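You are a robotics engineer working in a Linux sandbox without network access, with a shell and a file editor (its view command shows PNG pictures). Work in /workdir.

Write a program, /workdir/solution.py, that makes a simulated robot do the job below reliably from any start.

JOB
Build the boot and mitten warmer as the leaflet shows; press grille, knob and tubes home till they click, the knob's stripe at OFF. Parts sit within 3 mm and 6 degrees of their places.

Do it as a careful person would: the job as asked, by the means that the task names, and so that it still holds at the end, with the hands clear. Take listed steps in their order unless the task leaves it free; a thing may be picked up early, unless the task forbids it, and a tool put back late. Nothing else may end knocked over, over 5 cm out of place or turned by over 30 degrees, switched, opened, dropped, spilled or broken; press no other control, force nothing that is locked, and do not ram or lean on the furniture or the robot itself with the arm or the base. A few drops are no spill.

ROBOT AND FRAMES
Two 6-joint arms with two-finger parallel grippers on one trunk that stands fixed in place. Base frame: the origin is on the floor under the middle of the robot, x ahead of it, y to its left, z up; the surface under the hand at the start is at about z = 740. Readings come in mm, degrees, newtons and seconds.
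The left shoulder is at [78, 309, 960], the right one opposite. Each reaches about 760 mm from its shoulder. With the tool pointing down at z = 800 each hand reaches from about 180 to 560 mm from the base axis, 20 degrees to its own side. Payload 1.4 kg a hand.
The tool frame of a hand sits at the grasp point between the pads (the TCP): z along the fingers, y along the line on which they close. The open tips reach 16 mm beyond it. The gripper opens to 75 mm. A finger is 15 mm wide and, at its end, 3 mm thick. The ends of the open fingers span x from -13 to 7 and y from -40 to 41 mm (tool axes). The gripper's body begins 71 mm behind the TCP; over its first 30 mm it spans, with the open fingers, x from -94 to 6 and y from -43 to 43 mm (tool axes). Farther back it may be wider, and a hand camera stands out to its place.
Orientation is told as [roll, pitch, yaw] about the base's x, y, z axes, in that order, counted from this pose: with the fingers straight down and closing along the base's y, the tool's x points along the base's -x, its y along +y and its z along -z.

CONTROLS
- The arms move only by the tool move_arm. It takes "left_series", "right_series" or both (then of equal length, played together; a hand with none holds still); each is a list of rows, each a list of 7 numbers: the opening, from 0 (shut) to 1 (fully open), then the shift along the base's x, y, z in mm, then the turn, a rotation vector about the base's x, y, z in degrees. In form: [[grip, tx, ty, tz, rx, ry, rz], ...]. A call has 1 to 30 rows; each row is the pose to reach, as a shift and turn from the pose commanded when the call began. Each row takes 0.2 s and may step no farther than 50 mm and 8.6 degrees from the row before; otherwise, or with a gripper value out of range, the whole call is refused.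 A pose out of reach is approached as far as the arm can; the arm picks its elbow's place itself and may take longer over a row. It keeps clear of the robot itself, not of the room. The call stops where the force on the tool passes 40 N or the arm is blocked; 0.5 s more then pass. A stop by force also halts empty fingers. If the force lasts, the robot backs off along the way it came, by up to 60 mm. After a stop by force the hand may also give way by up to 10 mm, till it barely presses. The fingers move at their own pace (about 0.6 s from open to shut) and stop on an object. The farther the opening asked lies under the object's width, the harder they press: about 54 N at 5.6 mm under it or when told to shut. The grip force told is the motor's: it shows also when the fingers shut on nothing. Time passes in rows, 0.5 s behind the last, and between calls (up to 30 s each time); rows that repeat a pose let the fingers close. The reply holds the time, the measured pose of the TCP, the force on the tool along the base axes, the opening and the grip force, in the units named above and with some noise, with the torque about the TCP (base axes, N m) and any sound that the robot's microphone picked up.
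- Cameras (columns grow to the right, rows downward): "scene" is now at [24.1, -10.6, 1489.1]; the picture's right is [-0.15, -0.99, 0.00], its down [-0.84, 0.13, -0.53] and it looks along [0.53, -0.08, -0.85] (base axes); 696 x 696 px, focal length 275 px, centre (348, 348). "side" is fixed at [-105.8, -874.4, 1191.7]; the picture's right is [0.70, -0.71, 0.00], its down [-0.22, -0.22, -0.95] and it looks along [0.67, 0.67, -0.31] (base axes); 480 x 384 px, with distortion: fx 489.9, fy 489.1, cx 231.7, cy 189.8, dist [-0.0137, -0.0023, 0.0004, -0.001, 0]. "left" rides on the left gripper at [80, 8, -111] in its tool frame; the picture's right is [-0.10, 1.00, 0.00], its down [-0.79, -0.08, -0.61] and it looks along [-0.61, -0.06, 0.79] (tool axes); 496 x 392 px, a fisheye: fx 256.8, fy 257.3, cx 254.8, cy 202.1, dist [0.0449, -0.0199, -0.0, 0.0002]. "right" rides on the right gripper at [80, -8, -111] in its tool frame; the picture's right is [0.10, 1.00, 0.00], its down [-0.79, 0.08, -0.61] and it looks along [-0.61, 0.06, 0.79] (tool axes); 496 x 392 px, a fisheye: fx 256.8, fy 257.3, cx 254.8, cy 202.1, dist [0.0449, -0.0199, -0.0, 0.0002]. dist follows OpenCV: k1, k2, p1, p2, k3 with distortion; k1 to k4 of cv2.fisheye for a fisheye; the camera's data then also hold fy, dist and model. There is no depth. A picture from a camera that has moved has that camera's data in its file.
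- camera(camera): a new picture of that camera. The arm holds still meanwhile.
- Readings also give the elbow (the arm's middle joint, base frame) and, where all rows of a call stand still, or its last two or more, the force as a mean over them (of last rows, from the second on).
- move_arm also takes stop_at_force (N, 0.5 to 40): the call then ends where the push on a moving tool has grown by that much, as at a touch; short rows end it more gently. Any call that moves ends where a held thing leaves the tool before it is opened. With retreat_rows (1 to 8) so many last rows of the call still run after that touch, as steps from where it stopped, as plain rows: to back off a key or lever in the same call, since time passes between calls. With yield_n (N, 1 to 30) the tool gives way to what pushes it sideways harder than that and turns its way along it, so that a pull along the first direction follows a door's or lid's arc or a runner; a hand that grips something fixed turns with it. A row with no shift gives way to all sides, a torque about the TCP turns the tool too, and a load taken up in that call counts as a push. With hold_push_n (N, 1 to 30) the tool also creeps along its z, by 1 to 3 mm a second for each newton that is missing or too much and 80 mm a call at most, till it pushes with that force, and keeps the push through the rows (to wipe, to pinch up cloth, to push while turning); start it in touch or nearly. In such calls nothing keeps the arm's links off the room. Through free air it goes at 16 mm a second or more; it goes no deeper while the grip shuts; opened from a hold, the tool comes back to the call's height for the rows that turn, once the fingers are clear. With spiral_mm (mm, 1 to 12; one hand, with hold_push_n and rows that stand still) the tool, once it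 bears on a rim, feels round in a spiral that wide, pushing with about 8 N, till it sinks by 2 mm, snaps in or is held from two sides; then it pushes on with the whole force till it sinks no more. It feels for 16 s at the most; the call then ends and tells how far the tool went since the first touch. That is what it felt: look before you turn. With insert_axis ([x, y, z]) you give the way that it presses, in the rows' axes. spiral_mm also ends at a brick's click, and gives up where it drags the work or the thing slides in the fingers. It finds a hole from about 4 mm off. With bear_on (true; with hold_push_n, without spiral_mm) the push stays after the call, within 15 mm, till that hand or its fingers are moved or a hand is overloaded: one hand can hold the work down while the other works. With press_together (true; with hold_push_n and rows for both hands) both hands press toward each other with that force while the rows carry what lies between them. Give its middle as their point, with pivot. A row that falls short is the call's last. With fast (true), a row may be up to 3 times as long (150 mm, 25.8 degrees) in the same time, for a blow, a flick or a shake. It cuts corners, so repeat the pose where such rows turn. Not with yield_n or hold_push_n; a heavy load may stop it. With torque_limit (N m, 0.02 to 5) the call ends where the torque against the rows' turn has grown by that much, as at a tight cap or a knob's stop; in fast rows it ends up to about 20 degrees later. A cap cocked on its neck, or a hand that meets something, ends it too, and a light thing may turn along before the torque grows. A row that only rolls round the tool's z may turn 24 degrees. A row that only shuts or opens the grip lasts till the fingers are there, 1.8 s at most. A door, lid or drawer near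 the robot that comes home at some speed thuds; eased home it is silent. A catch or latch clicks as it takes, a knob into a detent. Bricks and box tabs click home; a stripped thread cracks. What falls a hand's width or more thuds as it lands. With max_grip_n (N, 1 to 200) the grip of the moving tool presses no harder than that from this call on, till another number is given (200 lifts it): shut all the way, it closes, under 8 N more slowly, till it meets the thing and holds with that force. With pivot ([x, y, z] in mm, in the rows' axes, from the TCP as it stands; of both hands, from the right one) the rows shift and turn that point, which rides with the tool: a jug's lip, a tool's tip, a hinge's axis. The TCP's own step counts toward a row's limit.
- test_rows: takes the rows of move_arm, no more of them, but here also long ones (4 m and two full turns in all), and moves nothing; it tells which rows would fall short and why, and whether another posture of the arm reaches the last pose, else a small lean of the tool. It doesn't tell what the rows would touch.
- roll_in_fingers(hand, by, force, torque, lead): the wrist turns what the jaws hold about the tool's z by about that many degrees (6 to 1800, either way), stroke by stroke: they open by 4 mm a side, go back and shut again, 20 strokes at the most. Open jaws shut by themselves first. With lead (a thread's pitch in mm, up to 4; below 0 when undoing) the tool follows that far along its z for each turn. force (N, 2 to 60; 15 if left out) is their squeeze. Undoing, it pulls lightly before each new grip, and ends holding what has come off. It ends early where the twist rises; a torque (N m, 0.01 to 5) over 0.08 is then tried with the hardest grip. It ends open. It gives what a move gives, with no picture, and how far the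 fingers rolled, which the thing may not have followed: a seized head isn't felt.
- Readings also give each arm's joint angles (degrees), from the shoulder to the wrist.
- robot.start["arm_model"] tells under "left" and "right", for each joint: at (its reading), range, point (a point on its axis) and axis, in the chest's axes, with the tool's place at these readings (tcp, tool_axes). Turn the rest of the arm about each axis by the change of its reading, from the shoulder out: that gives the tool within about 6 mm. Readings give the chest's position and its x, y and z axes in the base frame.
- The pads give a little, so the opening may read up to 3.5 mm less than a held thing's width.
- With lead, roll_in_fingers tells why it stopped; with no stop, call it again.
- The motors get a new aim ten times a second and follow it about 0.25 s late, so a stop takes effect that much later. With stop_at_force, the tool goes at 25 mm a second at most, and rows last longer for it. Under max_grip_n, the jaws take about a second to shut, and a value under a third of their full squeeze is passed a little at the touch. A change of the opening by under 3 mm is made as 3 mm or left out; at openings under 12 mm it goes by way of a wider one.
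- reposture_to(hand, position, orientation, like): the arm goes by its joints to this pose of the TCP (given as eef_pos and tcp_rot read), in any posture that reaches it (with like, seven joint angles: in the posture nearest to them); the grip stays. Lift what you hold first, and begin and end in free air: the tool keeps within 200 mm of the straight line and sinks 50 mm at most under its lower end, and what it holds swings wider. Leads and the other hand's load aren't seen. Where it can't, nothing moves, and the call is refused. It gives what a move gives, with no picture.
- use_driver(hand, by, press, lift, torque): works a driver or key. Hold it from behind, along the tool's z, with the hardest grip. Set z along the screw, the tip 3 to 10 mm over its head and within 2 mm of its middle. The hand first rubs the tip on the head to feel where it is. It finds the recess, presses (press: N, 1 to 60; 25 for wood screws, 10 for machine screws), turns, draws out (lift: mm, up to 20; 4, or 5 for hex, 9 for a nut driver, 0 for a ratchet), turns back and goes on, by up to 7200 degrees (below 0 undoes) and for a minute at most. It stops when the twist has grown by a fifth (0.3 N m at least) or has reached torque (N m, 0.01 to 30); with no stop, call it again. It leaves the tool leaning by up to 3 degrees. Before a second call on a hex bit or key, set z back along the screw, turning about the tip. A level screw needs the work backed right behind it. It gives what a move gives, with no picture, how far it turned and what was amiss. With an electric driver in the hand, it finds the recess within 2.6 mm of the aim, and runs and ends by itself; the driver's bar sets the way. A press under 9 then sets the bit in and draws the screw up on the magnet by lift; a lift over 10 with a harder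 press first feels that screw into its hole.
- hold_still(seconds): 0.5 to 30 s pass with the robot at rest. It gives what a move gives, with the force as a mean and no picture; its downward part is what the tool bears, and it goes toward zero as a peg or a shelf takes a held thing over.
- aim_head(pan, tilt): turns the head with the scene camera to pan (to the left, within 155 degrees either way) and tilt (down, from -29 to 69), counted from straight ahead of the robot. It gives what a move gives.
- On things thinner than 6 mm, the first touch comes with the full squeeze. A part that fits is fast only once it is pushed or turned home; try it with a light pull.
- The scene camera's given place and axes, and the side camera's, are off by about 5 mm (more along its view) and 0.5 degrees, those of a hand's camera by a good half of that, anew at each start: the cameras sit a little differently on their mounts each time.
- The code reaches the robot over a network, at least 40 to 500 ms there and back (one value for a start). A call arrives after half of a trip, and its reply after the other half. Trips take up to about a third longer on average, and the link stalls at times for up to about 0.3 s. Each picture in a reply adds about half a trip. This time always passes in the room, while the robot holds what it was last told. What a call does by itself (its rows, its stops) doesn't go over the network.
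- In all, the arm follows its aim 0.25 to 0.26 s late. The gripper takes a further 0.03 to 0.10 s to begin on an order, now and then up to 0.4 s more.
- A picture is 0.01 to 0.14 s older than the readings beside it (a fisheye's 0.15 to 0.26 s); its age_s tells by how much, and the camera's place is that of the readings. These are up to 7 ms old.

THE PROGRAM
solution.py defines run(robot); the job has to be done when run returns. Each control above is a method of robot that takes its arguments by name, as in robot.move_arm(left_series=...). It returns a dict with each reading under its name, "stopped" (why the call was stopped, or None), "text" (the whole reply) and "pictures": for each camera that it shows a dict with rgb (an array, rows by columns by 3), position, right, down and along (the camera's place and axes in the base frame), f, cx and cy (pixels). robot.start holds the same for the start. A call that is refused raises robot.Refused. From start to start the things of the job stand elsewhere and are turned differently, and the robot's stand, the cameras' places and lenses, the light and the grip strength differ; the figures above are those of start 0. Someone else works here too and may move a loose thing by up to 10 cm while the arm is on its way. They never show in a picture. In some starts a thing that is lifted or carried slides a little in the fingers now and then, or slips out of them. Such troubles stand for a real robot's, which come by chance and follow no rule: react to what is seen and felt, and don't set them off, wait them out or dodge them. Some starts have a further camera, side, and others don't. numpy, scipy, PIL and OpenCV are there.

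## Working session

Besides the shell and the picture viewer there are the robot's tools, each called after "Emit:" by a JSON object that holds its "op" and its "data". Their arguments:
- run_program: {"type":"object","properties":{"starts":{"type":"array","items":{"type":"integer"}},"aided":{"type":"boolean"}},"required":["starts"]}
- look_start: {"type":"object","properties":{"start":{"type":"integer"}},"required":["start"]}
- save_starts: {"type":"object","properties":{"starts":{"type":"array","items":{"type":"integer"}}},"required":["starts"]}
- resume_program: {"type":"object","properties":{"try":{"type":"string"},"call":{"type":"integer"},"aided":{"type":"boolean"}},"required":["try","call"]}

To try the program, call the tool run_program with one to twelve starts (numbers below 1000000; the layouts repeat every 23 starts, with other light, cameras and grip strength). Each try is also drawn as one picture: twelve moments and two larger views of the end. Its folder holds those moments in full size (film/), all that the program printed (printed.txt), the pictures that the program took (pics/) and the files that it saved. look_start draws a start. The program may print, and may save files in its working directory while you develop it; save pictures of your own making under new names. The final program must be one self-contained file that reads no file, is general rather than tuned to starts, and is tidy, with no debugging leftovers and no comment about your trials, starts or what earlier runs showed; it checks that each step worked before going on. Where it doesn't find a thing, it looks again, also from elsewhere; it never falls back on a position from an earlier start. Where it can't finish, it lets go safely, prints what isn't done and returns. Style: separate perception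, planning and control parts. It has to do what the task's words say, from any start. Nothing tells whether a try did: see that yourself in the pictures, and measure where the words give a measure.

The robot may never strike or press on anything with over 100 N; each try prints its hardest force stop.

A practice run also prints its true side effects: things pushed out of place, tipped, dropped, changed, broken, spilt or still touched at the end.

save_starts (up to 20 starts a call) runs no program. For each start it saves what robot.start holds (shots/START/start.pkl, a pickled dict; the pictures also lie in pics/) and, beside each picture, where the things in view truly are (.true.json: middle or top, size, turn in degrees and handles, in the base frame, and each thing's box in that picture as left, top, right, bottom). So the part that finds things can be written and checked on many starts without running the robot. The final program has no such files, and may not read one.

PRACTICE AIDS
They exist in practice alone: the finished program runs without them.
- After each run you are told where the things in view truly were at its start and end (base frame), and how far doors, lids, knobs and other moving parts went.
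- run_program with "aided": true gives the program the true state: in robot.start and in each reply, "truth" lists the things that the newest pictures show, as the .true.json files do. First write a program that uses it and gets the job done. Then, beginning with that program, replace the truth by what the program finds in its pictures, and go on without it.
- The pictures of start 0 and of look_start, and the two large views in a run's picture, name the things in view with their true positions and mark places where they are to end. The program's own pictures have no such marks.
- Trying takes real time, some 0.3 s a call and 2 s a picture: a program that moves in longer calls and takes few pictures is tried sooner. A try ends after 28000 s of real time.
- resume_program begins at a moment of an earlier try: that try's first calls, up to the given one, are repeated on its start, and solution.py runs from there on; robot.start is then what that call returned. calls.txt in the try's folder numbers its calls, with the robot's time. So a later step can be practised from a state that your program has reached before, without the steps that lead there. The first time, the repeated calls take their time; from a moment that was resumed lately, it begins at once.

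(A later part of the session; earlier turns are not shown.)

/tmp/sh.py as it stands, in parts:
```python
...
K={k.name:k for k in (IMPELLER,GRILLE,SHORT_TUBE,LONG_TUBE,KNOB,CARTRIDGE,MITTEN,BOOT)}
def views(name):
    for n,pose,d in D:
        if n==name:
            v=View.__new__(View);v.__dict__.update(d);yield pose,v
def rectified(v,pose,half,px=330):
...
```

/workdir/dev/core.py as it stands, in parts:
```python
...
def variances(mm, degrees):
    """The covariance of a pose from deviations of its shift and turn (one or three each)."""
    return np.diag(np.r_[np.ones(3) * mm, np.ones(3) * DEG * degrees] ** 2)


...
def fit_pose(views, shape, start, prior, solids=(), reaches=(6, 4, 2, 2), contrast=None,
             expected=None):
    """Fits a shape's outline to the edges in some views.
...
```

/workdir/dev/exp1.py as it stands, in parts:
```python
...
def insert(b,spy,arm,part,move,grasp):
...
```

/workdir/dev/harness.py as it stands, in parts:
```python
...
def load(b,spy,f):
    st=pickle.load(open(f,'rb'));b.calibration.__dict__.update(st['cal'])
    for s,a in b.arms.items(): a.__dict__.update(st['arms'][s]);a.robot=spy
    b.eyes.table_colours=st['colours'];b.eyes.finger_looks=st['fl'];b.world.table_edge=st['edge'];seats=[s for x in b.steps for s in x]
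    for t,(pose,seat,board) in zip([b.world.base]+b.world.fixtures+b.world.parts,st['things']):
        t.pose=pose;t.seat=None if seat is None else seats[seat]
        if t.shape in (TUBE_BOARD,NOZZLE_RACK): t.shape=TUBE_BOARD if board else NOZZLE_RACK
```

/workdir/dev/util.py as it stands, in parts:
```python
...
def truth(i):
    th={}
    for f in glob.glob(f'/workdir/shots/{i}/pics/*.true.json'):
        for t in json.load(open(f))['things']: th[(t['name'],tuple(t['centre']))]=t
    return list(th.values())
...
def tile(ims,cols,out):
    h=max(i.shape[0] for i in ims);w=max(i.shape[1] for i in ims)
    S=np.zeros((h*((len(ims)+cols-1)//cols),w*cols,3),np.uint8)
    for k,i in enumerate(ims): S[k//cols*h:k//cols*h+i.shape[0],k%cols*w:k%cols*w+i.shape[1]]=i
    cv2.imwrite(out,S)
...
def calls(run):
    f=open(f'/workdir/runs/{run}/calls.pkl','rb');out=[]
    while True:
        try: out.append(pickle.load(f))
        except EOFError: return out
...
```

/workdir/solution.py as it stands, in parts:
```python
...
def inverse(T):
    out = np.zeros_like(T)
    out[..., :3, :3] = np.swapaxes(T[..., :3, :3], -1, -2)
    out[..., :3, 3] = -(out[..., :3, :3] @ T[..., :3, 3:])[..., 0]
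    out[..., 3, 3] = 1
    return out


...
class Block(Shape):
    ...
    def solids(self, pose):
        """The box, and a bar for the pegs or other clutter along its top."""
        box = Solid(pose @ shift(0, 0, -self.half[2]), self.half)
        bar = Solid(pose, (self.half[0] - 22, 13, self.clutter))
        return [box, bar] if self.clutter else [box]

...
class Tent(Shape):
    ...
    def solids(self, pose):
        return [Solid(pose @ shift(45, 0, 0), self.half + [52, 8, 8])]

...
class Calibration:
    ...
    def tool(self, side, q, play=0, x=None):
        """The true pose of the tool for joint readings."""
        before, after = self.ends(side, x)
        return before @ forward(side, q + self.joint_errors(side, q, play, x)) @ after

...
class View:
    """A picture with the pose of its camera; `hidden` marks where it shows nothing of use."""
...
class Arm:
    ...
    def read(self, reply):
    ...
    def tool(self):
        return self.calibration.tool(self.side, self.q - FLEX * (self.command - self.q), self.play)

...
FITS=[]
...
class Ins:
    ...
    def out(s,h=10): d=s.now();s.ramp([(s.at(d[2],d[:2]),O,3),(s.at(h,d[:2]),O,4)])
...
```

```bash
cd /workdir && for r in 011_start21 011_start4; do grep -E "^==|press|down|eased|opened|seated|fit (short|long)" runs/$r/printed.txt | awk '/^==/{p=($0~/tube/)} p' | cut -c1-150 | head -90; done
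```

```text
== n348 t775 real 1261 short tube left cost 3.3 lean 36.40493109316748 54.0 pinch [ 0.  0. 35.] (-37.0, 38.0)
   fit short tube sup 0.79 vis 1.00 moved [-0.9 -2.7  0.5 -1.2 -1.6 -5.6]
   fit short tube sup 0.71 vis 0.53 moved [-0.4  2.8  0.1  4.7  0.3  0.1]
   fit short tube sup 0.68 vis 0.53 moved [ 0.  -0.1 -0.4  0.2  0.   0. ]
   fit short tube sup 0.59 vis 0.53 moved [ 0.5 -0.6  0.1  0.8 -0.2 -0. ]
   fit short tube sup 0.56 vis 0.53 moved [ 0.3 -0.1 -0.1 -0.3 -0.4 -0. ]
   fit short tube sup 0.65 vis 0.55 moved [ 0.3  0.  -0.6  1.  -0.3 -0. ]
  down n416 foot [  0.9  -0.8 -21.2] rot [ 0.3 -0.4 -0.7] F [-8.8 -1.4  1.7]
  press 4 n417 foot [  1.2  -0.4 -23.7] rot [ 0.4 -0.4 -0.6] F [-3.2 -1.   3.9]
  press 8 n418 foot [  1.7   0.2 -23.7] rot [ 0.5 -0.1 -0.5] F [ 5.2 -0.7  7. ]
  press 12 n419 foot [  1.6   0.2 -23.8] rot [ 0.5 -0.1 -0.3] F [-0.6  0.  13.2]
  press 15 n420 foot [  1.5  -0.1 -23.5] rot [ 0.5 -0.1 -0.3] F [ 1.  -0.1 15.2]
  press 18 n421 foot [  1.6   0.3 -23.6] rot [ 0.5 -0.1 -0.1] F [-8.2 -2.2 19.6]
  press 21 n422 foot [  2.2   0.2 -22.9] rot [ 0.4 -0.3 -0.3] F [-8.8 -3.2 24.3]
  press 24 n423 foot [  0.5   0.5 -24.2] rot [ 0.5  0.1 -0.3] F [ 2.1 -2.3 24.3]
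  eased n425 foot [ -0.5  -0.8 -24.7] rot [ 0.1 -0.3 -0.1] F [0.9 0.2 2. ]
  opened n426 foot [ -0.3   5.3 -34.1] rot [ 2.7 -0.6  0.1] F [ 0.3 -0.1  1.3]
   fit short tube sup 0.68 vis 0.63 moved [-0.3  0.3 -3.  -0.3 -0.1 -0. ]
== n428 t956 real 1516 short tube left cost 5.1 lean 48.61911579137612 42.0 pinch [ 0.  0. 24.] (37.0, 38.0)
   fit short tube sup 0.89 vis 0.45 moved [-2.  -3.2  1.2  6.5  5.8  5.2]
   fit short tube sup 0.81 vis 0.60 moved [-0.3 -0.3  1.5  0.6 -0.1 -0. ]
   fit short tube sup 0.87 vis 0.59 moved [ 2.   1.2 -0.6  1.6 -2.6  0. ]
  down n447 foot [  3.7   3.7 -18.5] rot [-1.   0.8  0.1] F [-3.8  3.5  2.9]
  press 4 n448 foot [  2.2   1.9 -19.2] rot [-1.2  1.  -0.1] F [-3.5  4.4  6.7]
  press 8 n449 foot [  3.6   2.4 -18.5] rot [-0.9  1.1 -0. ] F [ 2.  -5.  10.6]
  press 12 n450 foot [  3.2   3.  -18.9] rot [-0.8  0.9 -0.1] F [ 0.8 -3.4 15.9]
  press 15 n451 foot [  3.5   2.5 -18. ] rot [-0.5  0.9 -0.2] F [-1.1 -0.3 18.4]
  press 18 n452 foot [  2.7   3.  -18.2] rot [ 0.   1.2 -0.3] F [-5.4  6.6 20.5]
  press 21 n453 foot [  2.3   4.2 -19.1] rot [ 0.5  1.5 -0.2] F [-2.3  0.3 25.1]
  press 24 n454 foot [  1.8   4.8 -21.6] rot [ 0.5  1.4 -0.2] F [ 0.6 -3.5 28.4]
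  eased n456 foot [  1.6   3.2 -21.1] rot [ 0.9 -0.2 -0.5] F [ 1.7 -7.4  2.2]
  opened n457 foot [ -2.4   5.1 -31. ] rot [-0.4  2.3 -0.5] F [-0.3 -1.3  0.1]
   fit short tube sup 0.93 vis 0.81 moved [ 0.   0.3  0.5 -0.4  0.   0. ]
== n563 t1236 real 1903 long tube left cost 2.9 lean 47.028755126478075 42.0 pinch [ 0.   0.  57.5] (-111.0, 38.0)
   fit long tube sup 0.82 vis 1.00 moved [ 3.   7.2 -3.6  1.2 -0.   0. ]
   fit long tube sup 0.89 vis 0.58 moved [ 0.5  0.3 -8.3  0.2  0.5  0. ]
   fit long tube sup 0.73 vis 0.68 moved [ 1.  -0.5  0.2  0.5  0.7  0.1]
   fit long tube sup 0.83 vis 0.68 moved [  0.6  -5.4 -18.2  -2.2  -0.3  -0.1]
   fit long tube sup 0.71 vis 0.71 moved [ 0.6  4.8  0.2  4.4 -0.5  0.1]
   fit long tube sup 0.55 vis 0.78 moved [ 0.3 -0.1  6.   0.1  0.5  0.2]
  down n630 foot [ -6.1   7.5 -24.7] rot [ 1.2 -1.5 -0.3] F [1.6 0.4 2.9]
  press 4 n631 foot [ -6.    7.1 -24.7] rot [ 1.6 -0.6  0.3] F [-2.   1.3  8.7]
  press 8 n632 foot [ -6.    7.6 -24.7] rot [ 1.8 -0.4  0.5] F [-2.4  1.2 12.2]
  press 12 n633 foot [ -5.9   7.4 -24.5] rot [ 1.9 -0.2  0.4] F [-1.7  1.4 16. ]
  press 15 n634 foot [ -5.9   7.8 -24.3] rot [2.  0.1 0.5] F [-4.1  1.5 19.4]
  press 18 n635 foot [ -6.1   7.4 -24.2] rot [2.1 0.3 0.5] F [-2.3  1.4 22.3]
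  press 21 n636 foot [ -7.3   7.6 -24.8] rot [2.1 0.6 0.6] F [-1.1  1.2 25.5]
  press 24 n637 foot [ -9.6   7.7 -28.4] rot [2.2 1.2 0.7] F [ 0.9  2.3 28.9]
  press 27 n638 foot [ -9.9   7.6 -29.3] rot [2.2 1.1 0.8] F [ 0.4  2.1 35. ]
  eased n639 foot [ -5.9   5.9 -24.9] rot [ 0.2 -1.5  0.3] F [-5.3 -1.2  2.8]
  opened n640 foot [ -4.1  17.  -36.9] rot [ 2.9 -2.   0.1] F [-0.7  0.4  1. ]
   fit long tube sup 0.61 vis 0.68 moved [-2.2  1.8 -7.9 -1.4 -1.7  0. ]
== n642 t1411 real 2108 long tube left cost 13.5 lean 22.94974889938476 6.0 pinch [ 0.   0.  57.5] None
   fit long tube sup 0.65 vis 0.68 moved [ 6.8  8.7 -5.5 -1.5  0.5 -0. ]
   fit long tube sup 0.96 vis 0.57 moved [ 1.6  3.9 -1.1 -2.8  1.8 -0.7]
  put down [399.9 281.1 752. ] lean 88.3 hd 13
== n667 t1450 real 2144 long tube right cost 3.7 lean 48.00000000000003 42.0 pinch [ 0.   0.  31.5] (111.0, 38.0)
   fit long tube sup 0.72 vis 1.00 moved [-5.7 -0.8  1.5 -1.   0.6  0.7]
   fit long tube sup 0.45 vis 0.67 moved [-0.6  3.7 -8.7  2.2  2.2  0.1]
   fit long tube sup 0.42 vis 0.67 moved [-0.4  2.9 -8.1  1.8  1.9  0.1]
  down n687 foot [ -1.5   1.8 -18.5] rot [ 1.8 -1.4 -0. ] F [ 3.4 -0.2  0.2]
  press 4 n688 foot [ -1.    1.5 -19.1] rot [ 1.6 -1.2  0.1] F [8.3 0.3 4.6]
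  press 8 n689 foot [ -0.5   0.7 -19.3] rot [ 1.5 -1.2 -0. ] F [ 2.9  0.1 10.3]
  press 12 n690 foot [  0.2  -0.1 -19.8] rot [ 1.5 -1.  -0.1] F [ 3.3  0.  14.1]
  press 15 n691 foot [  0.5   0.2 -19.5] rot [ 1.5 -1.1 -0.3] F [ 2.9  0.8 15.7]
  press 18 n692 foot [  0.8  -0.2 -19.4] rot [ 1.5 -1.1 -0.3] F [ 2.3  0.7 19. ]
  press 21 n693 foot [  0.4   0.6 -20. ] rot [ 1.5 -0.8 -0.3] F [ 0.2  0.1 22.7]
  press 24 n694 foot [ -0.3  -0.5 -20.6] rot [ 1.5 -0.6 -0.4] F [-3.4  1.4 24.6]
  press 27 n695 foot [ -0.9  -0.7 -21.6] rot [ 1.5 -0.5 -0.5] F [ 1.2  0.5 28.1]
  eased n696 foot [ -0.7   3.  -19. ] rot [ 2.4 -0.8 -0.4] F [ 8.  -0.5  1.5]
  opened n697 foot [ -1.3   2.6 -20.7] rot [ 2.3 -0.6 -0.4] F [-0.1 -0.3  1.3]
   fit long tube sup 0.56 vis 0.62 moved [-0.8 -0.9 -1.5  0.7 -0.7  0. ]
== n342 t830 real 1358 short tube left cost 2.9 lean 46.70416932069236 42.0 pinch [ 0.  0. 35.] (37.0, 38.0)
   fit short tube sup 0.98 vis 1.00 moved [ 1.7  3.1 -1.9  0.8 -0.8  0.2]
   fit short tube sup 0.81 vis 0.56 moved [-0.4 -0.8 -6.9  1.1  0.2  0. ]
   fit short tube sup 0.82 vis 0.56 moved [-0.  -0.1 -0.6  0.1  0.1 -0. ]
   fit short tube sup 0.72 vis 0.57 moved [-0.5  0.6 -2.6 -0.7 -0.5 -0. ]
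   fit short tube sup 0.72 vis 0.56 moved [ 0.5 -0.5  2.7  0.6  0.1  0. ]
   fit short tube sup 0.75 vis 0.57 moved [ 0.2 -0.1  0.4 -0.  -0.1  0. ]
  down n407 foot [  0.5  -0.3 -18.8] rot [ 0.2 -0.4 -0.1] F [ 2.3 -1.8  0. ]
  press 4 n408 foot [  1.    0.4 -27.4] rot [ 0.8 -0.4 -0.2] F [ 1.9 -1.5  2. ]
  press 8 n409 foot [  2.    0.7 -29.4] rot [ 0.7 -0.9 -0.4] F [-1.9 -0.8  8.9]
  press 12 n410 foot [  1.2   0.6 -28.8] rot [ 0.6 -0.7 -0.5] F [-2.6 -0.1 10.6]
  press 15 n411 foot [  1.2   0.7 -28.9] rot [ 0.7 -0.6 -0.4] F [-6.8  2.2 16. ]
  press 18 n412 foot [  0.1  -0.7 -28.8] rot [ 0.5 -0.7 -0.6] F [-5.3  1.5 18.4]
  press 21 n413 foot [  1.4   0.2 -28.5] rot [ 0.4 -0.8 -0.5] F [ 0.8 -0.4 22. ]
  press 24 n414 foot [ -0.3   0.9 -29.4] rot [ 0.6 -0.4 -0.5] F [ 0.5 -1.1 23.8]
  press 27 n415 foot [  0.2   0.6 -29.2] rot [ 0.5 -0.6 -0.5] F [ 4.3 -1.4 26.7]
  eased n416 foot [  0.2  -1.2 -28.3] rot [-0.2 -0.4 -0.3] F [11.  -2.1 -1.6]
  opened n417 foot [ -0.9  -0.4 -28.9] rot [ 0.  -0.1 -0.3] F [ 0.5  0.8 -1. ]
   fit short tube sup 0.86 vis 0.80 moved [-0.6  0.  -3.1  0.  -0.6 -0. ]
== n419 t1017 real 1643 short tube left cost 8.0 lean 23.69822158407169 72.0 pinch [ 0.  0. 12.] (-37.0, 38.0)
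   fit short tube sup 0.93 vis 1.00 moved [-3.8 -1.4  3.2  6.8  2.2  5.1]
   fit short tube sup 0.61 vis 0.55 moved [-0.9  3.5 -1.2  1.4  0.5  0.1]
   fit short tube sup 0.59 vis 0.55 moved [-0.1  1.3 -1.1 -1.3 -0.3 -0. ]
  down n439 foot [ 0.3 -4.2 -8.2] rot [-1.2  0.1 -0.5] F [-1.8  2.3  1.9]
  press 4 n440 foot [ 0.8 -2.8 -8.8] rot [-0.9 -0.4 -0.8] F [ 0.  -0.4  2. ]
  press 8 n441 foot [ 1.8 -2.3 -8.8] rot [-0.7 -0.6 -0.5] F [ 3.  -1.7  8.1]
  press 12 n442 foot [ 0.5 -1.8 -9.3] rot [-0.5 -0.2 -0.5] F [-2.9  0.1 10.8]
  eased n444 foot [ -0.4  -2.4 -10.5] rot [-0.3  0.2 -0.6] F [-1.8  1.  -1. ]
  opened n445 foot [ -1.5   0.3 -13.7] rot [ 0.4  0.7 -0. ] F [1.2 0.2 0. ]
   fit short tube sup 0.92 vis 0.54 moved [ 0.1  0.2  0.5 -0.2 -0.2  0. ]
```

```bash
cd /workdir && python - <<'E'
import sys;sys.path.insert(0,'/workdir/dev')
from util import *
for i in range(23):
    print(i,[(t['name'][:1],[int(c) for c in t['centre']],int(t['yaw']),t['tilt']) for t in truth(i) if 'air tube' in t['name']])
print(json.load(open(glob.glob('/workdir/shots/4/pics/*scene.true.json')[0])).keys())
E
grep -E "^(short|long) tube" runs/011_start4/printed.txt; grep -A3 -E "^== .*tube" runs/011_start4/printed.txt | grep width;  grep -A3 -E "^== .*tube" runs/011_start21/printed.txt | grep width; ls runs/011_start4/pics | head; ls view
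```

```text
0 [('l', [454, 302, 756], 141, 90), ('s', [499, 181, 756], 0, 90), ('s', [616, 150, 762], -134, 81), ('l', [624, 281, 763], -64, 83)]
1 [('l', [398, 431, 756], -26, 90), ('s', [539, 298, 756], 174, 90), ('s', [563, 238, 756], 127, 90), ('l', [591, 359, 756], 35, 90)]
2 [('l', [581, 445, 765], -124, 82), ('s', [473, 408, 768], 100, 90), ('s', [401, 256, 756], -167, 90), ('l', [592, 381, 762], -102, 85)]
3 [('l', [582, 641, 756], 65, 90), ('s', [626, 377, 756], -51, 90), ('s', [470, 298, 756], 74, 90), ('l', [554, 451, 768], 92, 90)]
4 [('l', [480, 506, 756], -19, 90), ('s', [569, 303, 762], 25, 98), ('s', [420, 318, 756], 135, 90), ('l', [506, 412, 768], 96, 90)]
5 [('l', [563, 499, 756], -87, 90), ('s', [407, 278, 756], -136, 90), ('s', [578, 192, 768], -15, 90), ('l', [595, 324, 765], 119, 98)]
6 [('l', [469, 398, 763], -111, 96), ('s', [479, 274, 756], 144, 90), ('s', [516, 209, 756], 16, 90), ('l', [559, 355, 768], 113, 90)]
7 [('l', [518, 591, 762], 10, 85), ('s', [427, 394, 756], -176, 90), ('s', [421, 303, 756], 163, 90), ('l', [428, 535, 756], 166, 90)]
8 [('l', [591, 527, 768], 99, 90), ('s', [387, 408, 756], -54, 90), ('s', [429, 347, 756], -21, 90), ('l', [615, 470, 764], 102, 97)]
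9 [('l', [495, 311, 756], 23, 90), ('s', [538, 194, 763], -74, 100), ('s', [513, 132, 756], 54, 90), ('l', [617, 302, 768], 63, 90)]
10 [('l', [419, 558, 756], -144, 90), ('s', [558, 347, 756], 99, 90), ('s', [422, 282, 764], -62, 100), ('l', [410, 384, 764], -107, 97)]
11 [('l', [654, 551, 756], -45, 90), ('s', [549, 324, 756], 24, 90), ('s', [509, 198, 756], 7, 90), ('l', [571, 421, 756], -158, 90)]
12 [('l', [658, 535, 756], 66, 90), ('s', [693, 219, 756], 157, 90), ('s', [520, 218, 756], 2, 90), ('l', [685, 306, 762], -111, 84)]
13 [('l', [583, 364, 756], -159, 90), ('s', [593, 237, 756], 126, 90), ('s', [576, 104, 756], -22, 90), ('l', [512, 275, 768], 84, 90)]
14 [('l', [690, 483, 765], -38, 81), ('s', [473, 403, 756], -169, 90), ('s', [503, 347, 756], 127, 90), ('l', [495, 471, 756], 16, 90)]
15 [('l', [583, 518, 756], 58, 90), ('s', [639, 303, 756], 167, 90), ('s', [576, 252, 768], 156, 90), ('l', [617, 426, 762], -147, 85)]
16 [('l', [771, 236, 756], -58, 90), ('s', [548, 219, 763], 147, 99), ('s', [698, 57, 756], 147, 90), ('l', [544, 269, 762], -104, 96)]
17 [('l', [656, 506, 756], -51, 90), ('s', [490, 393, 763], -116, 100), ('s', [639, 336, 756], 69, 90), ('l', [416, 429, 756], 110, 90)]
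18 [('l', [412, 521, 756], 84, 90), ('s', [496, 307, 756], 175, 90), ('s', [510, 224, 756], -126, 90), ('l', [468, 449, 763], -79, 96)]
19 [('l', [680, 497, 756], 52, 90), ('s', [393, 246, 756], 152, 90), ('s', [641, 217, 762], -105, 81), ('l', [654, 284, 763], -81, 83)]
20 [('l', [446, 496, 763], -80, 96), ('s', [491, 412, 763], -77, 100), ('s', [680, 384, 756], 141, 90), ('l', [629, 465, 756], -13, 90)]
21 [('l', [385, 457, 756], -180, 90), ('s', [498, 268, 762], 48, 82), ('s', [627, 210, 762], -132, 81), ('l', [709, 363, 756], -17, 90)]
22 [('l', [526, 495, 756], 58, 90), ('s', [344, 274, 756], 18, 90), ('s', [555, 277, 763], -132, 81), ('l', [564, 433, 763], -114, 84)]
dict_keys(['time_s', 'things'])
short tube [574.6 308.3 759.4] lean 89.5 hd 107
short tube [422.  322.7 759.4] lean 91.3 hd -135
long tube [515.1 421.4 760. ] lean 90.2 hd -173
long tube [480.3 507.9 759.7] lean 91.1 hd -111
  width 30.4 part [423.7 325.7 757.5] lean 89.9 hd 45
  width 30.8 part [570.9 306.9 762.6] lean 97.7 hd 49
  width 30.8 part [496.1 260.7 759.8] lean 92.4 hd 139
  width 30.8 part [622.9 202.9 760.7] lean 81.5 hd -3
  width 30.8 part [384.9 458.1 756.2] lean 90.3 hd -91
  width 31.0 part [709.4 363.  753.9] lean 87.0 hd -26
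  width 30.8 part [394.3 279.2 757.5] lean 88.8 hd 60
000_left.json
000_left.png
000_right.json
000_right.png
000_scene.json
000_scene.png
000_side.json
000_side.png
003_scene.json
003_scene.png
a.png
b.png
m0.png
m1.png
s0.png
s1.png
s10.png
s11.png
s12.png
s13.png
s14.png
s15.png
s16.png
s17.png
s18.png
s19.png
s2.png
s20.png
s21.png
s22.png
s3.png
s4.png
s5.png
s6.png
s7.png
s8.png
s9.png
```

```bash
cd /workdir && cat > /tmp/tb.py <<'E'
import sys;sys.path.insert(0,'/tmp')
from sh import *
ims=[]
for name in ('short tube','long tube'):
    k=K[name]
    for pose,v in views(name):
        f=fit_pose([v],k,pose,variances(5,3),reaches=(5,3,2,2))
        im,pr=rectified(v,f.pose,k.length/2*1.25,520);ims.append(im[:,110:410]);print(f.pose[:3,2])
tile(ims,4,'/workdir/view/a.png')
E
python /tmp/tb.py
```

```text
[-0.72  0.68 -0.14]
[-0.7   0.7  -0.17]
[-0.72  0.68 -0.15]
[-0.72  0.68 -0.14]
[0.01 1.   0.  ]
[ 0.01  1.   -0.01]
[-0.05  1.    0.03]
[-0.07  1.   -0.01]
```

View /workdir/view/a.png

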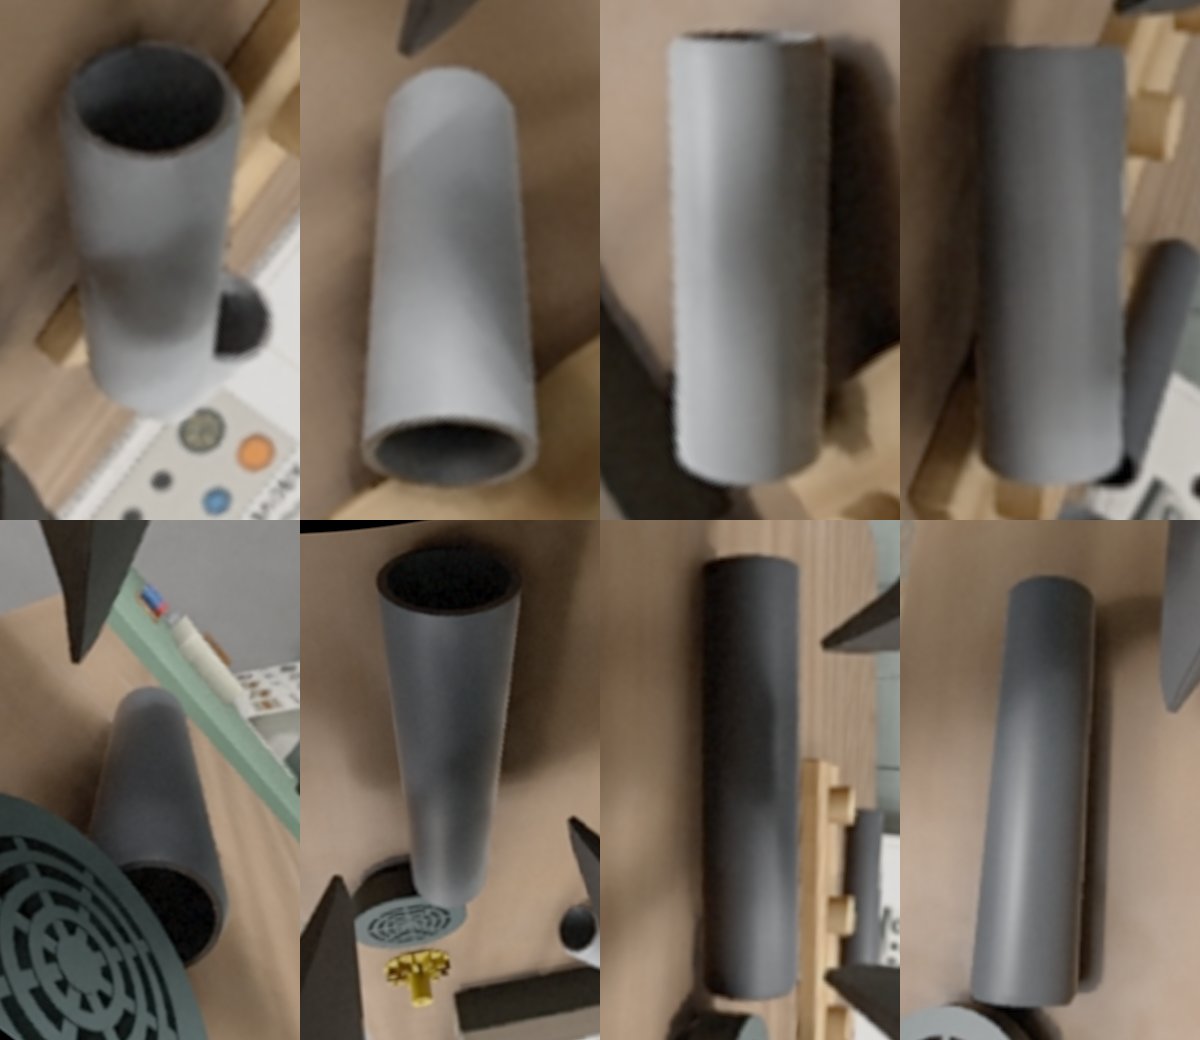

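```bash
cd /workdir && ls runs/014_start21/v*.jpg | tr '\n' ' ' | sed 's/runs\/014_start21\///g'; cat dev/mid.py
```

```text
v011_0_pick.jpg v014_0_held.jpg v051_0_held.jpg v060_0_seated.jpg v095_0_pick.jpg v098_0_held.jpg v130_0_held.jpg v137_0_seated.jpg v148_0_pick.jpg v151_0_held.jpg v174_0_held.jpg v183_0_held.jpg v190_0_seated.jpg v226_0_pick.jpg v229_0_held.jpg v252_0_held.jpg v259_0_seated.jpg import sys; sys.path.insert(0,'/workdir/dev')
from util import *
ims=[]
for f in sys.argv[1:]:
    im=cv2.imread(f);h,w=im.shape[:2];ims.append(cv2.resize(im[::-1,::-1][::-1,::-1][300:680,300:680],None,fx=1.05,fy=1.05,interpolation=cv2.INTER_CUBIC))
tile(ims,4,'/workdir/view/a.png')
```

```bash
cd /workdir/runs/014_start21 && python ../../dev/mid.py v011_0_pick.jpg v014_0_held.jpg v051_0_held.jpg v060_0_seated.jpg v148_0_pick.jpg v151_0_held.jpg v174_0_held.jpg v183_0_held.jpg
```

```text
(no output)
```

View /workdir/view/a.png

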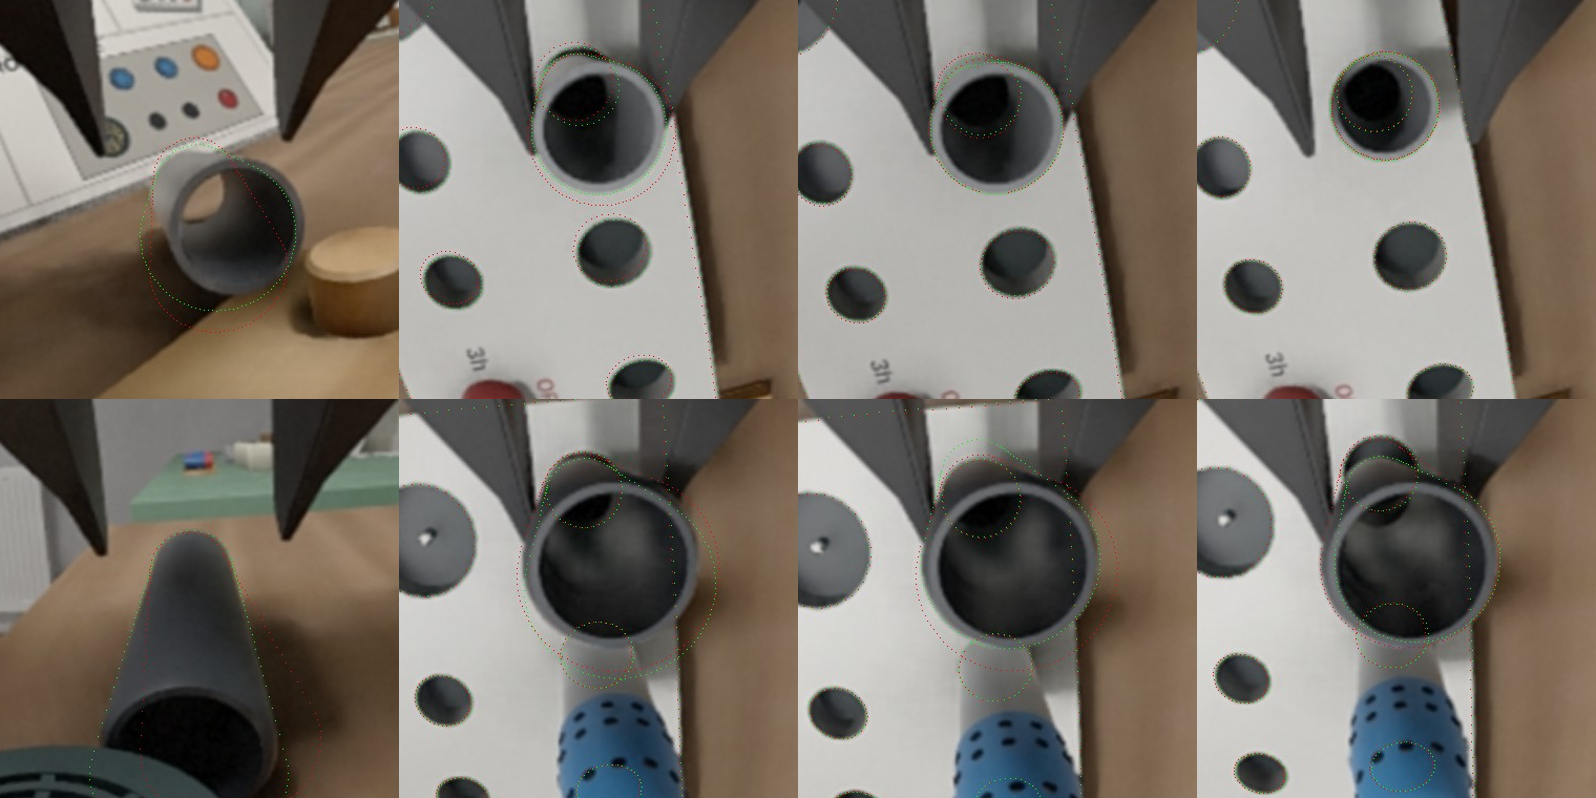

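```bash
cd /workdir
mkdir -p cases /tmp/redo && cat > dev/redo.py <<'E'
import sys,os,pickle,io,contextlib
import numpy as np
run=sys.argv[1];src=open(f'/workdir/runs/{run}/solution.py').read()
f=open(f'/workdir/runs/{run}/calls.pkl','rb');C=[]
while True:
    try: C.append(pickle.load(f))
    except EOFError: break
class Done(BaseException): pass
class R:
    start=C[0][2];Refused=ValueError;n=0
    def __getattr__(s,name):
        def call(**kw):
            R.n+=1
            if R.n>=len(C) or C[R.n][0]!=name: raise Done
            return C[R.n][2]
        return call
import types
m=types.ModuleType('sol');sys.modules['sol']=m;os.chdir('/tmp/redo');exec(compile(src,'sol','exec'),m.__dict__)
m.flush=lambda *a:m.FITS.clear();out=[]
def vd(v):
    d=dict(v.__dict__);d['likenesses']={};d['rgb']=d['rgb'].astype(np.float16);d['tones']=None;d['hidden']=d['hidden'].astype(np.uint8);d['rims']=d['rims'].astype(np.uint8) if 'rims' in d else 0*d['hidden'];return d
_b=m.View.balance
def bal(s,c): s.tc=c;_b(s,c)
m.View.balance=bal
def sol(p,part): return [(s.pose,tuple(s.half)) for s in p.world.solids([part])]
P=m.Perception;h,me,se=P.measure_held,P.measure,P.measure_seated
def held(s,v,part,tool,grasp): out.append(('held',R.n,part.shape.name,vd(v),tool@m.inverse(grasp),tool));return h(s,v,part,tool,grasp)
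def meas(s,v,part): out.append(('loose',R.n,part.shape.name,vd(v[-1]),part.pose.copy(),sol(s,part)));return me(s,v,part)
def seat(s,v,part): out.append(('seated',R.n,part.shape.name,vd(v),part.pose.copy(),sol(s,part)));return se(s,v,part)
P.measure_held,P.measure,P.measure_seated=held,meas,seat
try:
    with contextlib.redirect_stdout(io.StringIO()): m.run(R())
except Done: pass
pickle.dump(out,open(f'/workdir/cases/{run}.pkl','wb'));print(run,R.n,len(C),len(out))
E
for r in 014_start21 011_start21 011_start4; do timeout 250 python dev/redo.py $r; done; du -sh cases
```

```text
014_start21 259 260 21
011_start21 789 790 99
011_start4 555 556 75
290M	cases
```

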